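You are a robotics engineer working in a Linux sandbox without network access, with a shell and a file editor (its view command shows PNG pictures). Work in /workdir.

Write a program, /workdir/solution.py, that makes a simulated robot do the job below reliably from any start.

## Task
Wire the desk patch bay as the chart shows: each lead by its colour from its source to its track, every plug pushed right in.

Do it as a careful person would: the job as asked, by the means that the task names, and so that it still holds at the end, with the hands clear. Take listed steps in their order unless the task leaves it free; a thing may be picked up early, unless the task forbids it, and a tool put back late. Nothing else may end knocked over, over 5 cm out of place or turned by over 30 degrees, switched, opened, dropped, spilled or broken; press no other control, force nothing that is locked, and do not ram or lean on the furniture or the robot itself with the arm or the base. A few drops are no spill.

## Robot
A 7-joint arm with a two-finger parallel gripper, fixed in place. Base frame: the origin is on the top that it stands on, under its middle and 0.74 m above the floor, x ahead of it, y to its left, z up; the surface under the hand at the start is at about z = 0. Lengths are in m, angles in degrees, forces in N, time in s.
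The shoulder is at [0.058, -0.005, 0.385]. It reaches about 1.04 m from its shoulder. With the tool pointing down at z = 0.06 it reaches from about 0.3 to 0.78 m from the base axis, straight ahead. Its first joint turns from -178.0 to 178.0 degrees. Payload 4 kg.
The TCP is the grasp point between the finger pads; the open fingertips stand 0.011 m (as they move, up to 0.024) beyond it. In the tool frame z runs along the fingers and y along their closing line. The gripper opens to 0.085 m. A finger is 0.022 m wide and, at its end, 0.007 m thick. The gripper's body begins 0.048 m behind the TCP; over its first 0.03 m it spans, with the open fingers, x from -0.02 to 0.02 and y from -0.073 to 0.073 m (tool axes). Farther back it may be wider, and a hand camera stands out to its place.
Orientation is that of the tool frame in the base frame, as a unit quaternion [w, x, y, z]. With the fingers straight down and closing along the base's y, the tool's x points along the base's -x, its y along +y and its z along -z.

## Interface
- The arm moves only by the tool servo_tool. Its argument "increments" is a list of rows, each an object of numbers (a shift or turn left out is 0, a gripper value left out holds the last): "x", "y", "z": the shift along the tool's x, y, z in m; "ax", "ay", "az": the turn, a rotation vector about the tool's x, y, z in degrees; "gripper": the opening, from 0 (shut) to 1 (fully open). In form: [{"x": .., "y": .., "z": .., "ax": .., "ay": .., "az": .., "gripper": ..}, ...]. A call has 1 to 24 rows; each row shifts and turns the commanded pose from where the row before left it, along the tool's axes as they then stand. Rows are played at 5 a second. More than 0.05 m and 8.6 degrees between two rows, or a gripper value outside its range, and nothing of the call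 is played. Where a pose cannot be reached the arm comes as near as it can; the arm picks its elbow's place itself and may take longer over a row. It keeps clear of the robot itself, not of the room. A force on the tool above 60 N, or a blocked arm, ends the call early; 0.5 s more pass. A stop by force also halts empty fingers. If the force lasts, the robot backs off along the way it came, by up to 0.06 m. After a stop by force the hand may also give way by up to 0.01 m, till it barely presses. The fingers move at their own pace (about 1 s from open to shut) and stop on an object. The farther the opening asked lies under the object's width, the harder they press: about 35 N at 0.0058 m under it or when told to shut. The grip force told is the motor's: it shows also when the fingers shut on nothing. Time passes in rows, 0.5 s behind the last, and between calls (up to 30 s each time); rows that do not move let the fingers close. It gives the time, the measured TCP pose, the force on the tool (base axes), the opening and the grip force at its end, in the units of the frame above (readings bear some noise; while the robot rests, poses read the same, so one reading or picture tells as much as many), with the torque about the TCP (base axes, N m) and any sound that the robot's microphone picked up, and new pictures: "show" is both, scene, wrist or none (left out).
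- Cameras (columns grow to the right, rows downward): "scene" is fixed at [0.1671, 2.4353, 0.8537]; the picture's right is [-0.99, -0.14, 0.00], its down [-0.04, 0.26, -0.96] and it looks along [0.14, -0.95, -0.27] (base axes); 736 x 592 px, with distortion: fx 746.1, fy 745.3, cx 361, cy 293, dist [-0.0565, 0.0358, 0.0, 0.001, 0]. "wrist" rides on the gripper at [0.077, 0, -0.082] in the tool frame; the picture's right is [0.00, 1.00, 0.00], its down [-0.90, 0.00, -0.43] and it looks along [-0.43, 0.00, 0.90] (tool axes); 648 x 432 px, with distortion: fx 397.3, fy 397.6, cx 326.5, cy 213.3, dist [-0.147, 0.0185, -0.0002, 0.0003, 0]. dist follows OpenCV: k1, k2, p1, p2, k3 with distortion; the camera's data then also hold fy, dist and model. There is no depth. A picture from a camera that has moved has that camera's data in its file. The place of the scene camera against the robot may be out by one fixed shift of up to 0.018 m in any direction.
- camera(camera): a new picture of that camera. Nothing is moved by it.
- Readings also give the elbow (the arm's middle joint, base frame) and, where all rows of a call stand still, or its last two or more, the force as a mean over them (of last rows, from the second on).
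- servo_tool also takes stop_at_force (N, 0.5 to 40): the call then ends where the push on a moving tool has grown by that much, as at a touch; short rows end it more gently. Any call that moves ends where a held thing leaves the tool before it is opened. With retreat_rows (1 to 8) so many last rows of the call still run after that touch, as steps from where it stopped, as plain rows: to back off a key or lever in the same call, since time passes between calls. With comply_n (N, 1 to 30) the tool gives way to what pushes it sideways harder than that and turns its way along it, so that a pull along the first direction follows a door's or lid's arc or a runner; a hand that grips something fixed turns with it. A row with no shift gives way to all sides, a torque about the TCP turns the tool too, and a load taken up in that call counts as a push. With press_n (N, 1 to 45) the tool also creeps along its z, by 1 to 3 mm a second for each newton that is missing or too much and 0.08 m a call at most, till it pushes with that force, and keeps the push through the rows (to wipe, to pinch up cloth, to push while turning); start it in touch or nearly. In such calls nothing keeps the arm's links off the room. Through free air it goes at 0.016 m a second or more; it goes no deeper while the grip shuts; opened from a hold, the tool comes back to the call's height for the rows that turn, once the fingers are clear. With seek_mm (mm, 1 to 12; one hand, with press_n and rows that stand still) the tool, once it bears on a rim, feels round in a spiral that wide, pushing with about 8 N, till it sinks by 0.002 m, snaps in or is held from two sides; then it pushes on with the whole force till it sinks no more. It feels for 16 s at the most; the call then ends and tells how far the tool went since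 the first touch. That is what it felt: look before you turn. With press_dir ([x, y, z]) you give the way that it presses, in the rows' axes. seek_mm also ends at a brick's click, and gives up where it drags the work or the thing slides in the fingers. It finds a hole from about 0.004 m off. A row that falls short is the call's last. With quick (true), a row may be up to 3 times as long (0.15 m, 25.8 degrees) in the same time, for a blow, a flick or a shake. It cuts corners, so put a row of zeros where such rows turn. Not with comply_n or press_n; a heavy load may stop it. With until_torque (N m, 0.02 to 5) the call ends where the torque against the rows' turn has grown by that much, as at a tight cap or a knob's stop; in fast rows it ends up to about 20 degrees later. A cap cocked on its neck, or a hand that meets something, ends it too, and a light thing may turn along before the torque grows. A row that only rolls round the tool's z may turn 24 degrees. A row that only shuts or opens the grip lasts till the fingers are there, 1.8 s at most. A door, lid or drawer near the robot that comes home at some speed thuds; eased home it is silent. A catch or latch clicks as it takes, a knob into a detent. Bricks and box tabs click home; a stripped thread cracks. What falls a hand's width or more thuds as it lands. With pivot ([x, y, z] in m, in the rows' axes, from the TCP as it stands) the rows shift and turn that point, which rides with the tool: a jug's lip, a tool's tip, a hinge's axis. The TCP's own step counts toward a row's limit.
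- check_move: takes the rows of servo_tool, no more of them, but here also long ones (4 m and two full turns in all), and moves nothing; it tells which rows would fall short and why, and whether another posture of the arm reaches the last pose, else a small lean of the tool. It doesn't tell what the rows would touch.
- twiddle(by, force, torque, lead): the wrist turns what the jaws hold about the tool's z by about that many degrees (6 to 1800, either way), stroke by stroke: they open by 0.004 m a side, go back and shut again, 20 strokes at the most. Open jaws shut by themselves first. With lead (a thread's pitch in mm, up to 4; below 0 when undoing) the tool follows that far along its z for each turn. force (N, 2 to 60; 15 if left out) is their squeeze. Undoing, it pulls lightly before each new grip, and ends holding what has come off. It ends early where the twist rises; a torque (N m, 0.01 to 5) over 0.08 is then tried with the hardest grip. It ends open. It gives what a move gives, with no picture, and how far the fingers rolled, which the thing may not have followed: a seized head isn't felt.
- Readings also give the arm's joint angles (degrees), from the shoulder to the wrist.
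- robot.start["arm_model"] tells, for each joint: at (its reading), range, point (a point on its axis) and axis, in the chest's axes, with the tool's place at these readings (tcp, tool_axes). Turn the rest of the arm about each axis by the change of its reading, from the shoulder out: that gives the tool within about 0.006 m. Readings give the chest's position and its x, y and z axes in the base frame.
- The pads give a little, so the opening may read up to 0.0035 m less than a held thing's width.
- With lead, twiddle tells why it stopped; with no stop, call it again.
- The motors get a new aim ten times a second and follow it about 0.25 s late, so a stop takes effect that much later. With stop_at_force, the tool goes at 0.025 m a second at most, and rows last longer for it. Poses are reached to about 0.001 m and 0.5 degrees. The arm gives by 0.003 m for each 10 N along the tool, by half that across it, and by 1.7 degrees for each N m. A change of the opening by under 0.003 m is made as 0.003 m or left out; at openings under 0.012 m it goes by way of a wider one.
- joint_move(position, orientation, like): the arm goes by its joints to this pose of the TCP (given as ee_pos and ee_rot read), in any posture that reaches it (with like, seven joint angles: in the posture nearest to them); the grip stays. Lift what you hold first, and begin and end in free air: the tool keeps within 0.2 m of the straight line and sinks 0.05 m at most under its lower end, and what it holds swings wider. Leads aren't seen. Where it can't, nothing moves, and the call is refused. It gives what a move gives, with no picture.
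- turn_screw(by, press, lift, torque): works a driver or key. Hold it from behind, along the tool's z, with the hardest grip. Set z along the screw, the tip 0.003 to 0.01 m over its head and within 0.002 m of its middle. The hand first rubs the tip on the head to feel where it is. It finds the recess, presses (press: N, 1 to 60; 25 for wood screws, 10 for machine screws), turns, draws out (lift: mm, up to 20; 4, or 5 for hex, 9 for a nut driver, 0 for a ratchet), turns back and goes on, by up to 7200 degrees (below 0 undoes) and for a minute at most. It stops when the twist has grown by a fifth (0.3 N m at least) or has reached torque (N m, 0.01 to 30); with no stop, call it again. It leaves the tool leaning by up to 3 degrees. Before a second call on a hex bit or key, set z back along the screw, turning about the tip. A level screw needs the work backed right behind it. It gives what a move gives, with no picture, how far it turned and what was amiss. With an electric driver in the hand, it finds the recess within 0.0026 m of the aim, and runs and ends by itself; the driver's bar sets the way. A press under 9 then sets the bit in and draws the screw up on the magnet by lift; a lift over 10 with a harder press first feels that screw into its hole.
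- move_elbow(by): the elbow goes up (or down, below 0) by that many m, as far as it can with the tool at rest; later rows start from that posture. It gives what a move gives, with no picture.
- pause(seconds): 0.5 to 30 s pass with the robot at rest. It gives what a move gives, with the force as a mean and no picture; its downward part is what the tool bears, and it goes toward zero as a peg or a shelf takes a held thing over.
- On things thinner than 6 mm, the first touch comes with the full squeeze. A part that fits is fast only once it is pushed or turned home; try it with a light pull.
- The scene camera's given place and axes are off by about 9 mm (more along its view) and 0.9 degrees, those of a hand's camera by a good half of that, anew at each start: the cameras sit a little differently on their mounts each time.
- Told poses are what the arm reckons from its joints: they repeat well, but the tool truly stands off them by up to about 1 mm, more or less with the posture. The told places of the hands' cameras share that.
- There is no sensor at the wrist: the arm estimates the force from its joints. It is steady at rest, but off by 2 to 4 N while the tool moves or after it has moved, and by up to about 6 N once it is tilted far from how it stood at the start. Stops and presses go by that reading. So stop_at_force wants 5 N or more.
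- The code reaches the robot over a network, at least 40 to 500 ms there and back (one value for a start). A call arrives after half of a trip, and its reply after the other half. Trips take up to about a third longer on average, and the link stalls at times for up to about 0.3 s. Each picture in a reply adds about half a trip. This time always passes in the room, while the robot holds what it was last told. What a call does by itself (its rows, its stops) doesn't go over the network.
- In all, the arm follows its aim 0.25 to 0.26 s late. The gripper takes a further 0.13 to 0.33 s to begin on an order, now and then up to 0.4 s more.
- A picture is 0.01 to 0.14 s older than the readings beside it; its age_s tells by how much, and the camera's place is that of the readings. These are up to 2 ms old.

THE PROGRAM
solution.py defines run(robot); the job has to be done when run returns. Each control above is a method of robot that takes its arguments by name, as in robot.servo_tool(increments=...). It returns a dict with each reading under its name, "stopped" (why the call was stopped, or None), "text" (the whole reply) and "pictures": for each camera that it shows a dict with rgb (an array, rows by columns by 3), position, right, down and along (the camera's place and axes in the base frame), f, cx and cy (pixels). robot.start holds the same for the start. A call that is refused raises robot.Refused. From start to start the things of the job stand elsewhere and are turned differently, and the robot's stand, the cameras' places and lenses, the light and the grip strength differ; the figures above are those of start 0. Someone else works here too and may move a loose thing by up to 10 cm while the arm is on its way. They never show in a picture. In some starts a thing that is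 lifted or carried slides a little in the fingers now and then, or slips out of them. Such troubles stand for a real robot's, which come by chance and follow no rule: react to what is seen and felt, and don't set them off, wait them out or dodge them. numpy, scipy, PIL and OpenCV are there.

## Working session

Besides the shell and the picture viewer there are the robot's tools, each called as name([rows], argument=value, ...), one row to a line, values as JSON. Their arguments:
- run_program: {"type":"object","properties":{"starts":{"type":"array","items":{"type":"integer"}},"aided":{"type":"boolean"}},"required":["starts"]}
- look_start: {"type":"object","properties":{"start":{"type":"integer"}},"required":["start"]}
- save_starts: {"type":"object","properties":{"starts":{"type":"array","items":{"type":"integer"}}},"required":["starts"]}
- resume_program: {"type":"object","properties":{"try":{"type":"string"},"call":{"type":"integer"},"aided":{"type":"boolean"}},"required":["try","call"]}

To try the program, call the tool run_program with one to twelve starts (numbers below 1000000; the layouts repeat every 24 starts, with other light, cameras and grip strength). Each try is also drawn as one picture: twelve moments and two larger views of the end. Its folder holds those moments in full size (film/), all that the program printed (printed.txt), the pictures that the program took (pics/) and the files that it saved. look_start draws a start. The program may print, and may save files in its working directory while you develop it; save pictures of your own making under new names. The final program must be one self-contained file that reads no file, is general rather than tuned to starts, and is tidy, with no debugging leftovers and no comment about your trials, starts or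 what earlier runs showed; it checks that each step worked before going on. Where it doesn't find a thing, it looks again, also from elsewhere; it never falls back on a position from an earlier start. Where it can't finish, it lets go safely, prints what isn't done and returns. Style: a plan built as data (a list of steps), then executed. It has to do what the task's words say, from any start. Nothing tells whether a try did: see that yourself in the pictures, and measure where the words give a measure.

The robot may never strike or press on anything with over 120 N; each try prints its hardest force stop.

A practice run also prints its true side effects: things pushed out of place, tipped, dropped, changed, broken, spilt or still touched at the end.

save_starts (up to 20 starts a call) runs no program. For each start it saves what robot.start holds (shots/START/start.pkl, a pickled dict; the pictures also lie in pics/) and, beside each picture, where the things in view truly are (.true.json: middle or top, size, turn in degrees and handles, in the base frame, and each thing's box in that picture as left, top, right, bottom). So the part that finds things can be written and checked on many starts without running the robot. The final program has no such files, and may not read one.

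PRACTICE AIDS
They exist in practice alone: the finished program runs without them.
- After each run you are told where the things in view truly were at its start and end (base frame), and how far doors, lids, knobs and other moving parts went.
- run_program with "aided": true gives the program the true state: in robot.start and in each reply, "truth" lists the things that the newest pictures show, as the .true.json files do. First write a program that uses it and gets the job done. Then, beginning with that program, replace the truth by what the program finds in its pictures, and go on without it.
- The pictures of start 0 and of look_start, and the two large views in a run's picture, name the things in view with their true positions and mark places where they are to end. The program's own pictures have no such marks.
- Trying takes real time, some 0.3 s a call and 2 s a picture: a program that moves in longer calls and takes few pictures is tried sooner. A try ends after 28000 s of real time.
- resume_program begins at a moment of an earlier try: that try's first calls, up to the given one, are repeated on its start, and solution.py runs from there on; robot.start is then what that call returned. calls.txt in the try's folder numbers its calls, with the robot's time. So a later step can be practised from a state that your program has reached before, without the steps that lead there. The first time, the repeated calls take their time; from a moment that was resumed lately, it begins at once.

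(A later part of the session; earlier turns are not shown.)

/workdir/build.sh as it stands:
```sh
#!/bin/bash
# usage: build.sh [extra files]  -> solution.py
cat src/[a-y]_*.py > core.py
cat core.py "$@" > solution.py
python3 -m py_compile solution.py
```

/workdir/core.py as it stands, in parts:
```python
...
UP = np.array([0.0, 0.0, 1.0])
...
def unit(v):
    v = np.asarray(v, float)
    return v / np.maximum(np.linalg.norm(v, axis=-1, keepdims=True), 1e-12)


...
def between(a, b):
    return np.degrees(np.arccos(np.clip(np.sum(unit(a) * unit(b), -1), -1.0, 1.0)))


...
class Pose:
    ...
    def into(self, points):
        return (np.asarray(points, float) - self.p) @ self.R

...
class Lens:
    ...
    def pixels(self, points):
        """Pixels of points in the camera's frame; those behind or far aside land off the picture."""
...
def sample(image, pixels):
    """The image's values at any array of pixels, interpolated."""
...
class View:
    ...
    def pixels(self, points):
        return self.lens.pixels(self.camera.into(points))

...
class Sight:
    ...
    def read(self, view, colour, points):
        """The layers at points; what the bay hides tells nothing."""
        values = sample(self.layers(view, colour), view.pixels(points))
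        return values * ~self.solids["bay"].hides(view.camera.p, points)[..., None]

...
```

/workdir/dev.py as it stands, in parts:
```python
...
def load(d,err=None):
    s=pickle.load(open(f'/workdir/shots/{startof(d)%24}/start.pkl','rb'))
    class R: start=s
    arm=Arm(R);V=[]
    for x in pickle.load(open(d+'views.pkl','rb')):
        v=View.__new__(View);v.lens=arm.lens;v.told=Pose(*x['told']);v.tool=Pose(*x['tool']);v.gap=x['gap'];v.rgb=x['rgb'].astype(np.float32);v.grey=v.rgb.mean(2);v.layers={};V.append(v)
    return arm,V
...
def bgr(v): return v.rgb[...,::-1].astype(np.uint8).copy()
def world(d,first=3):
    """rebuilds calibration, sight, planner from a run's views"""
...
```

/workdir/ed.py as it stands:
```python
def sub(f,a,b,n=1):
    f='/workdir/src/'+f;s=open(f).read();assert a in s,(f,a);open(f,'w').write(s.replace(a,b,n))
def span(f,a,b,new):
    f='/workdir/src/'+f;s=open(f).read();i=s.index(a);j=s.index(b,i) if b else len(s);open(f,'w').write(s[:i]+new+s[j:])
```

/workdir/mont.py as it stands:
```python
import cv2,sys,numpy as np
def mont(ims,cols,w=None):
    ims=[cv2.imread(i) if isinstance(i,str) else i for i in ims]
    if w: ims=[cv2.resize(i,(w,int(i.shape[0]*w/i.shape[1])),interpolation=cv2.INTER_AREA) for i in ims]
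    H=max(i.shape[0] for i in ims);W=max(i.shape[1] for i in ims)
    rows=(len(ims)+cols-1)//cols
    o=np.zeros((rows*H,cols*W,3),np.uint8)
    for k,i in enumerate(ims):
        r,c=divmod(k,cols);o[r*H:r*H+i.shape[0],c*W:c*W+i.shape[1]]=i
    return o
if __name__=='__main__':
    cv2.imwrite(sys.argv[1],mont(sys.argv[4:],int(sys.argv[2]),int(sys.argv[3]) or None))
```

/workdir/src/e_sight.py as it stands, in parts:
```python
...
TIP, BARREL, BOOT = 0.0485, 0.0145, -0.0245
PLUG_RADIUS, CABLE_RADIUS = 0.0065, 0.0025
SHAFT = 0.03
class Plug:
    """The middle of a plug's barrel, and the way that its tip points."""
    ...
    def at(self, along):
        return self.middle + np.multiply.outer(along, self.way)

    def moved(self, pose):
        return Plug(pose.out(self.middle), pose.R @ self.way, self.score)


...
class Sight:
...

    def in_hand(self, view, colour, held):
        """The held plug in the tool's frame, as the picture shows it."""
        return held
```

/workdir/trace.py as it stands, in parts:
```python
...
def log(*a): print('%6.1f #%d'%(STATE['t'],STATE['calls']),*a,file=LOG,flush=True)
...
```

View /workdir/runs/020_start1/film.png

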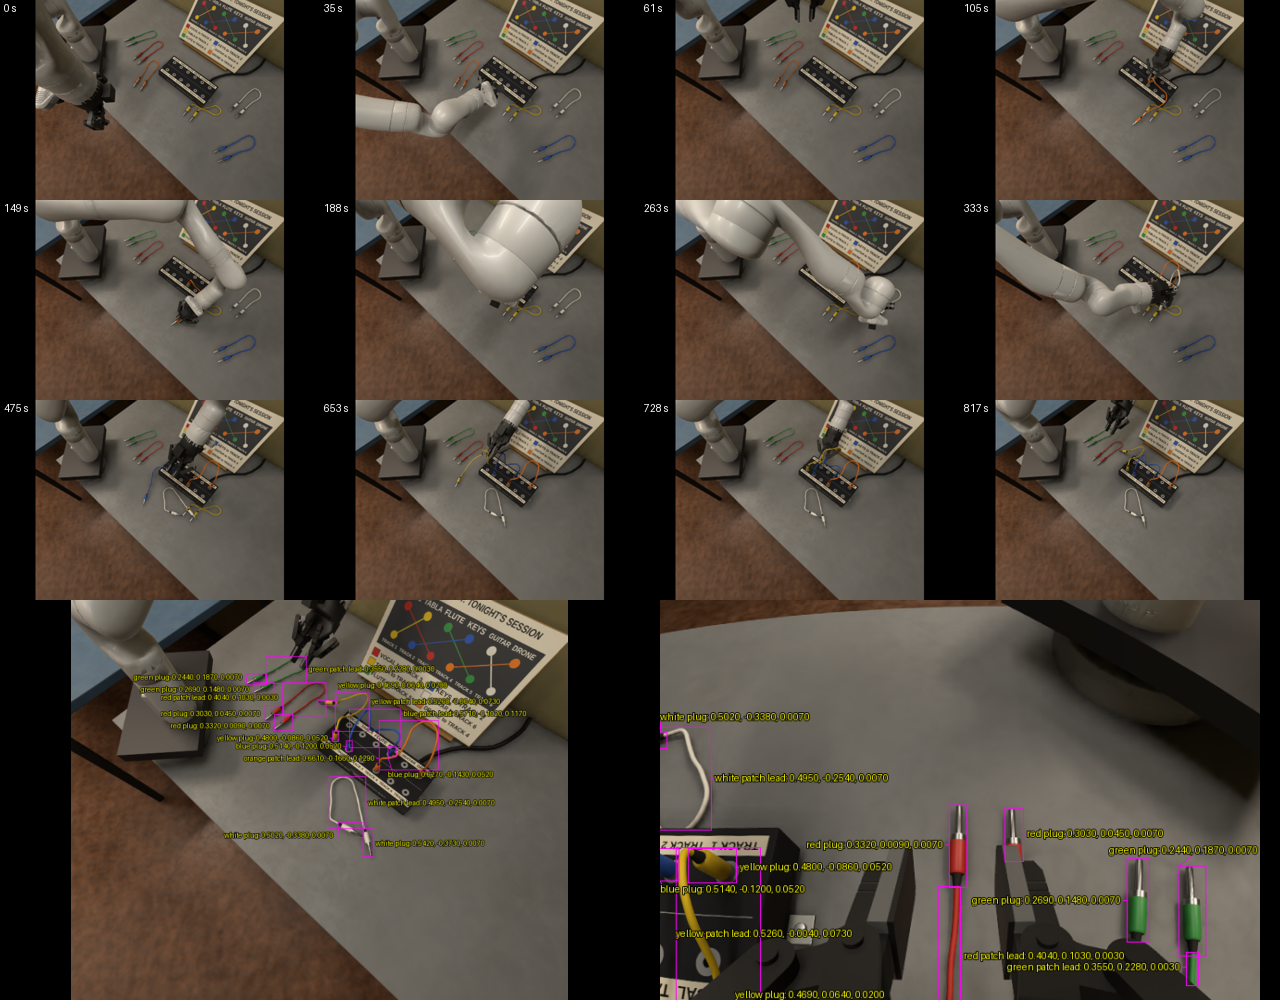

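```bash
cd /workdir && sed -n '/ 222.2 /,/ 237/p;/ 3[0-5][0-9]\.[0-9] #/p' runs/020_start1/log.txt | cut -c1-220 | head -60
```

```text
 222.2 #141 view 27 [ 0.59 -0.32  0.26]
 222.2 #141 plugs white ['Plug([ 0.8339 -0.3036  0.0101] [-0.84 -0.55  0.04] 0.89)err [-0.2  3.9  4.6] tilt 92/90', 'Plug([ 0.8608 -0.3407  0.0087] [-0.83 -0.56  0.04] 0.80)err [1.8 3.6 3.1] tilt 92/90']
 222.2 #141 rests [(18.9, 30), (18.9, 40), (18.9, 20), (19.0, 10), (19.1, 0), (19.3, -10), (19.6, -20), (19.7, 50), (20.0, -30), (21.0, -40), (22.3, 60), (22.5, -50), (23.2, 70), (23.7, 80)] 1.3s
 222.2 #141 > fetch white [Plug([ 0.8339 -0.3036  0.0101] [-0.84 -0.55  0.04] 0.89), Plug([ 0.8608 -0.3407  0.0087] [-0.83 -0.56  0.04] 0.80)] [V26, V27] [0, 5] 
 222.2 #141 any grips 26 [Grip(cable a90 c1.8 Plug([ 0.5844 -0.3666  0.0025] [ 0.67  0.75 -0.  ] 1.00)), Grip(cable a90f c1.8 Plug([ 0.5844 -0.3666  0.0025] [ 0.67  0.75 -0.  ] 1.00)), Grip(cable a75f c2.1 Plug([ 0.5844 
 222.2 #141 lanes 68 [[Pose([ 0.514 -0.444  0.388] z[ 0.  0. -1.]), Pose([ 0.387 -0.139  0.028] z[ 0.  0. -1.])]] 1.4s
 222.2 #141 > take white Grip(cable a90 c1.8 Plug([ 0.5844 -0.3666  0.0025] [ 0.67  0.75 -0.  ] 1.00)) [V26, V27] [Pose([ 0.588 -0.362  0.084] z[ 0.  0. -1.])] 
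 232.4 #144 view 28 [ 0.64 -0.31  0.17]
 236.9 #148 ! pinch the fingers shut to 12.8 mm
 236.9 #148 ! take the fingers shut to 12.8 mm
 236.9 #148 ! fetch the fingers shut to 12.8 mm
 236.9 #148 ! first_end the fingers shut to 12.8 mm
 241.6 #152 > first_end white 
 245.5 #155 view 29 [ 0.49 -0.29  0.55]
 250.0 #158 view 30 [ 0.8  -0.24  0.36]
 253.1 #161 view 31 [ 0.67 -0.32  0.32]
 253.1 #161 plugs white ['Plug([ 0.8608 -0.3413  0.0065] [-0.83 -0.56  0.  ] 0.88)err [1.8 3.  0.5] tilt 90/90', 'Plug([ 0.8349 -0.3041  0.0065] [-0.83 -0.56  0.  ] 0.87)err [1.  3.2 0.5] tilt 90/90']
 253.1 #161 rests [(18.9, 30), (18.9, 20), (19.0, 40), (19.0, 10), (19.1, 0), (19.3, -10), (19.6, -20), (19.8, 50), (20.0, -30), (21.0, -40), (22.1, 60), (22.5, -50), (23.2, 70), (23.6, 80)] 1.4s
 253.1 #161 > fetch white [Plug([ 0.8608 -0.3413  0.0065] [-0.83 -0.56  0.  ] 0.88), Plug([ 0.8349 -0.3041  0.0065] [-0.83 -0.56  0.  ] 0.87)] [V30, V31] [0, 5] 
 253.1 #161 any grips 26 [Grip(cable a60f c3.5 Plug([ 0.8076 -0.3246  0.0025] [ 0.97  0.25 -0.  ] 1.00)), Grip(cable a60 c3.5 Plug([ 0.8076 -0.3246  0.0025] [ 0.97  0.25 -0.  ] 1.00)), Grip(cable a45 c3.5 Plug([ 0.9592 -
 253.1 #161 lanes 59 [[Pose([ 0.508 -0.513  0.39 ] z[ 0.46  0.19 -0.87]), Pose([ 0.382 -0.208  0.03 ] z[ 0.46  0.19 -0.87])]] 1.5s
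 253.1 #161 > take white Grip(cable a60f c3.5 Plug([ 0.8076 -0.3246  0.0025] [ 0.97  0.25 -0.  ] 1.00)) [V30, V31] [Pose([ 0.8   -0.327  0.086] z[ 0.48  0.13 -0.87])] 
 253.1 #162 check: would fall short: row 6, 7, 8, 9 (row 6: joint 7 at its end (1 is at the shoulder); short by 0.031 m and 28.0 
 266.4 #166 view 32 [ 0.68 -0.35  0.12]
 271.1 #170 pinched [0.5 0.6 1.3] [-0.8  3.   3.3] 0.0064 [ -34.7   82.6  -10.1   36.   -19.1   42.9 -118.6]
 278.9 #173 joint_move [-62.7, 23.1, -1.3, 49.2, -30.0, 102.5, -104.0]
 301.6 #185 view 33 [ 0.27 -0.46  0.21]
 301.6 #185 view 33 [ 0.27 -0.46  0.21]
 304.9 #188 view 34 [ 0.39 -0.4   0.29]
 304.9 #188 view 34 [ 0.39 -0.4   0.29]
 304.9 #188 plugs white ['Plug([ 0.4175 -0.2048  0.0065] [-1.    0.03  0.  ] 0.67)err [ 1.5  4.6 -1.5] tilt 90/82', 'Plug([ 0.5964 -0.3849  0.0065] [-0.06 -1.    0.  ] 0.66)err [ 6.6  5.1 -1.5] tilt 90/82']
 304.9 #188 plugs white ['Plug([ 0.4175 -0.2048  0.0065] [-1.    0.03  0.  ] 0.67)err [ 1.5  4.6 -1.5] tilt 90/82', 'Plug([ 0.5964 -0.3849  0.0065] [-0.06 -1.    0.  ] 0.66)err [ 6.6  5.1 -1.5] tilt 90/82']
 304.9 #188 rests [(18.9, 30), (18.9, 20), (19.0, 10), (19.0, 40), (19.1, 0), (19.3, -10), (19.6, -20), (20.0, -30), (20.0, 50), (21.0, -40), (22.4, 60), (22.5, -50), (23.5, 70), (24.2, 80)] 1.4s
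 304.9 #188 rests [(18.9, 30), (18.9, 20), (19.0, 10), (19.0, 40), (19.1, 0), (19.3, -10), (19.6, -20), (20.0, -30), (20.0, 50), (21.0, -40), (22.4, 60), (22.5, -50), (23.5, 70), (24.2, 80)] 1.4s
 304.9 #188 > take white Grip( a60 c0.5 Plug([ 0.5964 -0.3849  0.0065] [-0.06 -1.    0.  ] 0.66)) [V33, V34] [Pose([ 0.597 -0.377  0.088] z[-0.03 -0.5  -0.87])] 
 304.9 #188 > take white Grip( a60 c0.5 Plug([ 0.5964 -0.3849  0.0065] [-0.06 -1.    0.  ] 0.66)) [V33, V34] [Pose([ 0.597 -0.377  0.088] z[-0.03 -0.5  -0.87])] 
 312.6 #191 view 35 [ 0.59 -0.39  0.2 ]
 312.6 #191 view 35 [ 0.59 -0.39  0.2 ]
 317.4 #195 pinched [-0.6 -0.4  0.3] [-1.2 -0.8  1.1] 0.0143 [-12.7  66.8  20.3  80.   22.1  24.  -86.5]
 317.4 #195 pinched [-0.6 -0.4  0.3] [-1.2 -0.8  1.1] 0.0143 [-12.7  66.8  20.3  80.   22.1  24.  -86.5]
 335.0 #202 > insert white Plug([-0.0043 -0.0006  0.0227] [0.87 0.   0.5 ] 0.77) [0, 5] [0.965 0.263 0.   ] 
 335.0 #202 > insert white Plug([-0.0043 -0.0006  0.0227] [0.87 0.   0.5 ] 0.77) [0, 5] [0.965 0.263 0.   ] 
 335.9 #203 view 36 [ 0.53 -0.28  0.09]
 335.9 #203 view 36 [ 0.53 -0.28  0.09]
 335.9 #203 in hand Plug([-0.0043 -0.0006  0.0227] [0.87 0.   0.5 ] 0.77) Plug([-0.0043 -0.0006  0.0227] [0.87 0.   0.5 ] 0.77) err [-3.1 -0.1  2.3] tilt 0/8
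 335.9 #203 in hand Plug([-0.0043 -0.0006  0.0227] [0.87 0.   0.5 ] 0.77) Plug([-0.0043 -0.0006  0.0227] [0.87 0.   0.5 ] 0.77) err [-3.1 -0.1  2.3] tilt 0/8
 339.2 #206 STOP stopped in row 4: the force on the tool changed by as much as was aske [0.6286, -0.2596, 0.1026] [-1.9, 2.5, 2.0]
 339.2 #206 STOP stopped in row 4: the force on the tool changed by as much as was aske [0.6286, -0.2596, 0.1026] [-1.9, 2.5, 2.0]
 356.4 #207 pressed (10,) [ 0.6232 -0.2626  0.0972] [-0.4 -0.2  9.8] 0.0132
 356.4 #207 pressed (10,) [ 0.6232 -0.2626  0.0972] [-0.4 -0.2  9.8] 0.0132
 358.0 #209 ! insert the white plug did not find its socket
 358.0 #209 ! insert the white plug did not find its socket
 358.0 #209 ! first_end the white plug did not find its socket
 358.0 #209 ! first_end the white plug did not find its socket
 363.0 #213 > first_end blue 
 367.0 #216 view 37 [ 0.25 -0.41  0.5 ]
 371.2 #219 view 38 [ 0.54 -0.54  0.32]
 374.9 #222 view 39 [ 0.63 -0.38  0.32]
 374.9 #222 plugs blue ['Plug([ 0.7148 -0.5167  0.0065] [-0.95 -0.31  0.  ] 0.89)err [2.3 2.6 0.5] tilt 90/90', 'Plug([ 0.7283 -0.5595  0.0065] [-0.95 -0.31  0.  ] 0.88)err [2.9 1.8 0.5] tilt 90/90']
 374.9 #222 rests [(3.8, 0), (3.8, 10), (4.0, -10), (4.4, -20), (4.6, 20), (4.8, -30), (5.4, -40), (5.7, 30), (6.2, 40), (6.2, -50), (6.7, -60), (7.3, -70), (8.1, 50), (10.8, -80)] 1.3s
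```

```bash
cd /workdir && grep -hE 'in hand|pressed' runs/020_start[01]/log.txt | sed -E 's/Plug\([^)]*\) Plug/Plug/' | cut -c1-130
```

```text
 155.0 #94 in hand Plug([-0.0045 -0.0003  0.0238] [ 0.76 -0.    0.65] 0.89) err [ 0.4  0.4 -0.1] tilt 0/3
 161.8 #98 pressed (10,) [ 0.5042 -0.1996  0.0858] [-1.5  2.1  0. ] 0.0127
 164.5 #99 pressed (18,) [ 0.5048 -0.1998  0.08  ] [-1.9  1.8 11.8] 0.0127
 173.8 #105 pressed (30,) [ 0.505  -0.1896  0.1013] [-6.6  1.7 29.4] 0.0089
 259.4 #167 in hand Plug([-0.0041  0.      0.0231] [ 0.87 -0.    0.5 ] 0.95) err [-0.   0.5  0.3] tilt 0/1
 265.4 #171 pressed (18,) [ 0.5966 -0.2001  0.0715] [-4.1  1.3 15.9] 0.0127
 274.2 #178 pressed (30,) [ 0.5981 -0.1947  0.0987] [-8.4  4.4 31.2] 0.0084
 322.1 #211 in hand Plug([-0.0019  0.0004  0.0209] [0.82 0.01 0.57] 0.94) err [ 2.5  2.6 12.1] tilt 0/2
 333.5 #215 pressed (10,) [ 0.5406 -0.2522  0.0989] [ 3.6  1.8 -4.6] 0.0127
 336.3 #216 pressed (18,) [ 0.5414 -0.2524  0.0863] [-1.2  3.2 13.3] 0.0127
 344.3 #222 pressed (30,) [ 0.5418 -0.2517  0.1002] [-9.1  5.6 30.8] 0.0089
 454.5 #290 in hand Plug([-0.0031 -0.0001  0.0244] [0.71 0.   0.71] 0.89) err [-0.2  0.6  2. ] tilt 0/1
 460.4 #294 pressed (18,) [ 0.4083 -0.1981  0.0803] [-0.6  0.9 10.2] 0.0127
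 468.1 #300 pressed (30,) [ 0.4083 -0.1885  0.1021] [-3.7  1.  30.1] 0.0084
 665.8 #429 in hand Plug([-0.0036 -0.      0.0229] [0.82 0.   0.57] 0.89) err [-0.4  0.3  1.9] tilt 0/2
 673.5 #433 pressed (10,) [ 0.3598 -0.1998  0.0873] [-0.1  2.3  1.2] 0.0127
 676.0 #434 pressed (18,) [ 0.3603 -0.1997  0.0843] [-1.2  2.3 17.1] 0.0127
 683.6 #440 pressed (30,) [ 0.3601 -0.1928  0.1001] [-2.1  0.3 30. ] 0.0084
 778.2 #502 in hand Plug([-0.0038 -0.0002  0.0225] [ 0.87 -0.    0.5 ] 0.95) 
 798.7 #506 pressed (10,) [ 0.4556 -0.1933  0.0977] [-2.9  1.3  6.1] 0.0132
 867.9 #541 in hand Plug([-0.0011  0.0002  0.0259] [0.5  0.01 0.87] 0.64) 
 888.0 #545 pressed (10,) [ 0.4587 -0.19    0.1281] [-0.9 -0.9  6.9] 0.0072
 101.6 #62 in hand Plug([-0.0037  0.0001  0.0246] [0.71 0.   0.71] 0.94) 
 107.7 #66 pressed (18,) [ 0.5931 -0.1717  0.0856] [-2.2 -3.  14.3] 0.0128
 117.0 #73 pressed (30,) [ 0.5903 -0.1817  0.1018] [-4.3  0.  28.5] 0.018
 156.3 #98 in hand Plug([-0.0017 -0.0007  0.0217] [0.77 0.   0.64] 0.95) 
 164.4 #102 pressed (10,) [ 0.6802 -0.2246  0.0863] [-0.4  2.1  2.6] 0.0141
 167.0 #103 pressed (18,) [ 0.6811 -0.2246  0.0752] [-5.1  4.  16.2] 0.0141
 177.9 #110 pressed (30,) [ 0.688  -0.2182  0.1008] [-11.2   5.7  31.1] 0.0088
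 335.9 #203 in hand Plug([-0.0043 -0.0006  0.0227] [0.87 0.   0.5 ] 0.77) err [-3.1 -0.1  2.3] tilt 0/8
 356.4 #207 pressed (10,) [ 0.6232 -0.2626  0.0972] [-0.4 -0.2  9.8] 0.0132
 451.2 #261 in hand Plug([-0.0035 -0.0003  0.0244] [ 0.7  -0.    0.71] 0.95) err [-0.8  0.3 -0.3] tilt 0/1
 457.2 #265 pressed (18,) [ 0.528  -0.1063  0.0893] [-2.4 -1.7 17.3] 0.0128
 465.4 #271 pressed (30,) [ 0.5222 -0.1128  0.1021] [-5.2 -0.1 29.9] 0.0084
 501.9 #294 in hand Plug([-0.0032 -0.      0.025 ] [0.64 0.   0.77] 0.93) err [ 0.6 -0.6 -0.5] tilt 0/5
 507.9 #298 pressed (18,) [ 0.6146 -0.1305  0.0904] [-5.   0.5 18.3] 0.0128
 516.2 #304 pressed (30,) [ 0.6225 -0.1374  0.1132] [-12.5   1.7  29.6] 0.0088
 518.9 #305 pressed (44,) [ 0.6235 -0.1392  0.0731] [-4.8 -2.8 18.5] 0.0132
 655.0 #394 in hand Plug([-0.0043 -0.0003  0.0215] [ 0.81 -0.    0.58] 0.84) err [-0.3  0.2  3.7] tilt 0/1
 660.9 #398 pressed (18,) [ 0.4942 -0.0718  0.0873] [-4.  -0.9 17.2] 0.0128
 669.4 #404 pressed (30,) [ 0.4915 -0.0749  0.1001] [-1.3 -1.  28.5] 0.0068
 707.8 #427 in hand Plug([-0.0029  0.0003  0.025 ] [0.64 0.   0.77] 0.90) err [ 1.  -0.1  2.1] tilt 1/4
 728.3 #431 pressed (10,) [ 0.5594 -0.0592  0.1099] [-9.2  2.2  7.2] 0.0132
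```

```bash
cd /workdir && awk '$1>=140 && $1<=222' runs/020_start0/log.txt | grep -v '^ \[' | cut -c1-250 | grep -v '!' ; python3 - <<'E'
from dev import *
import re
d='/workdir/runs/020_start0/'
arm,V=load(d)
L=open(d+'log.txt').read()
idx=[int(m.group(2)) for m in re.finditer(r' *([\d.]+) #\d+ view (\d+)',L) if 150<float(m.group(1))<220 or 280<float(m.group(1))<290]
print(idx)
cv2.imwrite('v/m1.png',mont([bgr(V[i]) for i in idx],3,540))
E
```

```text
 154.2 #93 > insert red Plug([-0.0045 -0.0003  0.0238] [ 0.76 -0.    0.65] 0.89) [0, 2] [-0.002  1.     0.   ] 
 155.0 #94 view 21 [ 0.5  -0.32  0.12]
 155.0 #94 in hand Plug([-0.0045 -0.0003  0.0238] [ 0.76 -0.    0.65] 0.89) Plug([-0.0045 -0.0003  0.0238] [ 0.76 -0.    0.65] 0.89) err [ 0.4  0.4 -0.1] tilt 0/3
 158.4 #97 STOP stopped in row 4: the force on the tool changed by as much as was aske [0.5041, -0.1994, 0.1031] [0.4, 1.5, -1.8]
 161.8 #98 STOP stopped in row 10: it sank and bears again, or is held from two sides; [0.5042, -0.1996, 0.0858] [-1.5, 2.1, 0.0]
 161.8 #98 pressed (10,) [ 0.5042 -0.1996  0.0858] [-1.5  2.1  0. ] 0.0127
 164.5 #99 pressed (18,) [ 0.5048 -0.1998  0.08  ] [-1.9  1.8 11.8] 0.0127
 165.4 #100 > push_home [0, 2] [[ 0.    -1.    -0.002]
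 173.8 #105 pressed (30,) [ 0.505  -0.1896  0.1013] [-6.6  1.7 29.4] 0.0089
 181.5 #112 > second_end red 
 184.9 #115 view 22 [ 0.41 -0.18  0.25]
 188.6 #118 view 23 [0.39 0.04 0.26]
 188.6 #118 plugs red ['Plug([ 0.4747 -0.0418  0.0065] [0.4  0.92 0.  ] 0.66)err [ 1.4  4.2 -1.5] tilt 90/82']
 188.6 #118 > take red Grip( a60 c0.4 Plug([ 0.4747 -0.0418  0.0065] [0.4  0.92 0.  ] 0.66)) [V22, V23] [Pose([ 0.475 -0.064  0.078] z[ 0.2   0.46 -0.87]), Pose([ 0.484 -0.101  0.08 ] z[ 0.14  0.02 -0.99]), Pose([ 0.494 -0.139  0.13 ] z[ 0.08 -0.42 -
 196.2 #122 view 24 [ 0.47 -0.04  0.21]
 205.5 #130 > second_end red 
 208.1 #133 view 25 [ 0.41 -0.08  0.3 ]
 211.3 #136 view 26 [ 0.25 -0.17  0.26]
 211.3 #136 plugs red ['Plug([ 0.5192 -0.178   0.0496] [-0.93  0.02 -0.37] 0.76)err [ 4.1  0.2 -6.9] tilt 68/1', 'Plug([ 0.5117 -0.0431  0.0065] [0.59 0.81 0.  ] 0.72)err [ 2.8  3.5 -1.5] tilt 90/82']
 211.3 #136 > take red Grip( a45 c0.9 Plug([ 0.5192 -0.178   0.0496] [-0.93  0.02 -0.37] 0.76)) [V25, V26] [Pose([ 0.511 -0.178  0.123] z[-0.39  0.01 -0.92]), Pose([ 0.517 -0.178  0.123] z[-0.28 -0.23 -0.93]), Pose([ 0.51  -0.178  0.13 ] z[-0.15 -0.4
 216.7 #139 view 27 [ 0.49 -0.18  0.25]
 221.8 #143 > first_end yellow 
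[21, 22, 23, 24, 25, 26, 27, 33, 34]
```

View /workdir/v/m1.png

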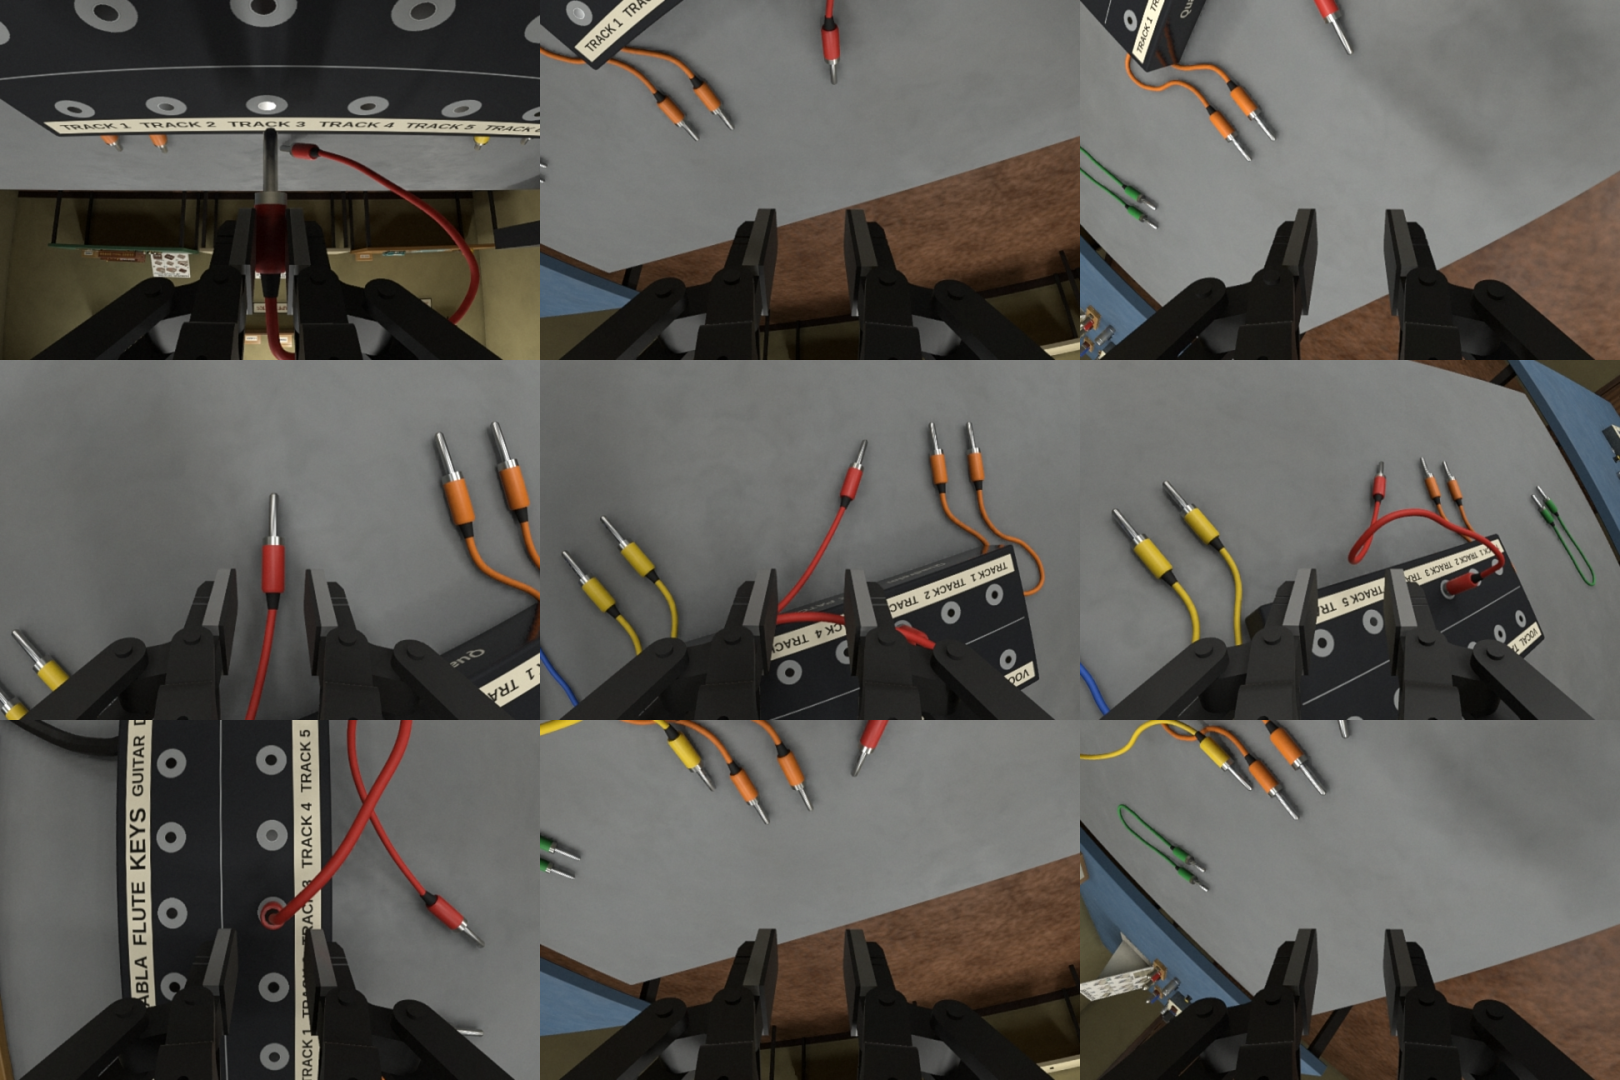

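```bash
cd /workdir && python3 - <<'E'
from ed import *
span('e_sight.py','    def in_hand(',None,'''
def held_outline(eye, middles, ways):
    """Points on the edges across plugs and along them, as seen from eye; both by plug and edge."""
    across = unit(np.cross(ways, middles - eye))[:, None, None]
    near = np.cross(ways[:, None, None], across)
    spots = lambda along: middles[:, None, None] + ways[:, None, None] * along[..., None]
    along, radius, arc = np.transpose([(BOOT, 0.0028, 35), (-BARREL, PLUG_RADIUS, 60), (BARREL, PLUG_RADIUS, 60),
                                       (TIP - SHAFT, PLUG_RADIUS, 60), (TIP - 0.001, 0.0027, 35)])
    angles = np.radians(np.outer(arc, np.linspace(-1, 1, 7)))[..., None]
    rims = spots(along[:, None]) + radius[:, None, None] * (near * np.cos(angles) + across * np.sin(angles))
    along = np.repeat([np.linspace(0.009, 0.018, 7), np.linspace(0.022, 0.044, 7)], 2, 0)
    sides = spots(along) + across * np.array([PLUG_RADIUS, -PLUG_RADIUS, SHAFT_RADIUS, -SHAFT_RADIUS])[:, None, None]
    return rims, sides


def in_hand(view, held):
    """The plug between the pads, in the tool's frame, fitted to the edges in the picture."""
    image = cv2.GaussianBlur(np.log(view.rgb + 12), (0, 0), 0.8)
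    slopes = [np.linalg.norm(np.gradient(image, axis=k), axis=2) for k in (0, 1)]
    slopes = [np.float32(slope / (slope + 0.12)) for slope in slopes]
    mount = view.lens.mount
    normal = np.cross(held.way, [0.0, 1.0, 0.0])

    def plugs(v):
        middles = held.middle * [1, 0, 1] + v[:, :3] @ [held.way, normal, [0, 1, 0]]
        return middles, unit(held.way * [1, 0, 1] + v[:, 3:] @ [normal, [0, 1, 0]])

    def scores(v):
        outline = held_outline(mount.p, *plugs(v))
        rims, sides = (sample(slope, view.lens.pixels(mount.into(points))).mean(2)
                       for slope, points in zip(slopes, outline))
        return rims.sum(1) + sides.sum(1) / 2 - np.log1p((v / [0.006, 0.003, 0.001, 0.12, 0.03]) ** 2).sum(1) / 25

    grid = np.array(list(itertools.product(np.arange(-0.02, 0.02, 0.0004), np.arange(-0.008, 0.0081, 0.002),
                                           [0.0], np.arange(-0.4, 0.41, 0.04), [0.0])))
    best = grid[np.argsort(-scores(grid))[:40]]
    random = np.random.default_rng(0)
    for spread in 0.75 ** np.arange(8):
        tries = np.repeat(best, 15, 0)
        tries = np.concatenate([best, tries + random.normal(0, spread, tries.shape) * [3e-4, 1e-3, 3e-4, 0.02, 0.01]])
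        best = tries[np.argsort(-scores(tries))[:40]]
    return Plug(*(part[0] for part in plugs(best[:1])), scores(best[:1])[0])
''')
sub('e_sight.py','PLUG_RADIUS, CABLE_RADIUS = 0.0065, 0.0025','PLUG_RADIUS, SHAFT_RADIUS, CABLE_RADIUS = 0.0065, 0.0032, 0.0025')
E
./build.sh trace.py
cat > t9.py <<'E'
from dev import *
import re,sys
ims=[]
for d in sys.argv[1:]:
    arm,V,room,sight,pl=world(d)
    L=open(d+'log.txt').read()
    for m in re.finditer(r'view (\d+) .*\n.*in hand Plug\(\[(.*?)\] \[(.*?)\].*\) (.*)',L):
        v=V[int(m.group(1))];h=Plug(np.array(m.group(2).split(),float),np.array(m.group(3).split(),float))
        t=time.time();q=in_hand(v,h);t=time.time()-t
        w=q.moved(v.tool);w0=h.moved(v.tool)
        print(m.group(1),'nominal-meas',np.round((w0.at(.012)-w.at(.012))*1000,1),'tilt %.1f'%between(w.way,-UP),'sc %.2f'%q.score,m.group(4),'%.1fs'%t)
        im=cv2.resize(bgr(v)[110:390,260:380],None,fx=2,fy=2,interpolation=cv2.INTER_CUBIC)
        im=np.uint8(255*(im/255)**.6)
        for P in held_outline(v.lens.mount.p,q.middle[None],q.way[None]):
            for p in v.lens.pixels(v.lens.mount.into(P.reshape(-1,3))):
                x,y=np.int32(np.rint((p-[260,110]+.5)*2-.5))
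                if 0<=x<240 and 0<=y<560: im[y,x]=(255,255,0)
        ims.append(im)
ims=ims[:16]
while len(ims)%8: ims.append(ims[0]*0)
cv2.imwrite('v/m1.png',np.vstack([np.hstack(ims[i:i+8]) for i in range(0,len(ims),8)]))
E
python3 t9.py runs/020_start0/ runs/020_start1/
```

```text
21 nominal-meas [0.6 0.4 0.4] tilt 6.1 sc 4.51 err [ 0.4  0.4 -0.1] tilt 0/3 0.1s
32 nominal-meas [0.8 0.8 1.1] tilt 2.8 sc 4.56 err [-0.   0.5  0.3] tilt 0/1 0.1s
38 nominal-meas [ 2.8  2.  12.9] tilt 0.3 sc 4.08 err [ 2.5  2.6 12.1] tilt 0/2 0.1s
50 nominal-meas [ 0.3 -0.4  2.8] tilt 2.9 sc 4.60 err [-0.2  0.6  2. ] tilt 0/1 0.1s
73 nominal-meas [0.4 1.7 3.1] tilt 2.2 sc 4.42 err [-0.4  0.3  1.9] tilt 0/2 0.1s
83 nominal-meas [1.2 4.2 0.9] tilt 9.9 sc 4.27  0.1s
88 nominal-meas [-0.9 -4.1 19. ] tilt 17.0 sc 3.19  0.1s
16 nominal-meas [-0.4  1.1  0.2] tilt 0.8 sc 4.49  0.1s
20 nominal-meas [ 0.4 -2.3  0. ] tilt 1.7 sc 4.55  0.1s
36 nominal-meas [-1.2 -1.3  2.8] tilt 5.3 sc 3.83 err [-3.1 -0.1  2.3] tilt 0/8 0.1s
44 nominal-meas [-1.   1.6  0.3] tilt 2.1 sc 4.59 err [-0.8  0.3 -0.3] tilt 0/1 0.1s
48 nominal-meas [ 0.9 -2.7 -0. ] tilt 12.3 sc 3.94 err [ 0.6 -0.6 -0.5] tilt 0/5 0.1s
63 nominal-meas [-1.6  1.1  4.6] tilt 1.2 sc 4.48 err [-0.3  0.2  3.7] tilt 0/1 0.1s
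67 nominal-meas [-0.3  1.   2. ] tilt 4.1 sc 4.36 err [ 1.  -0.1  2.1] tilt 1/4 0.1s
```

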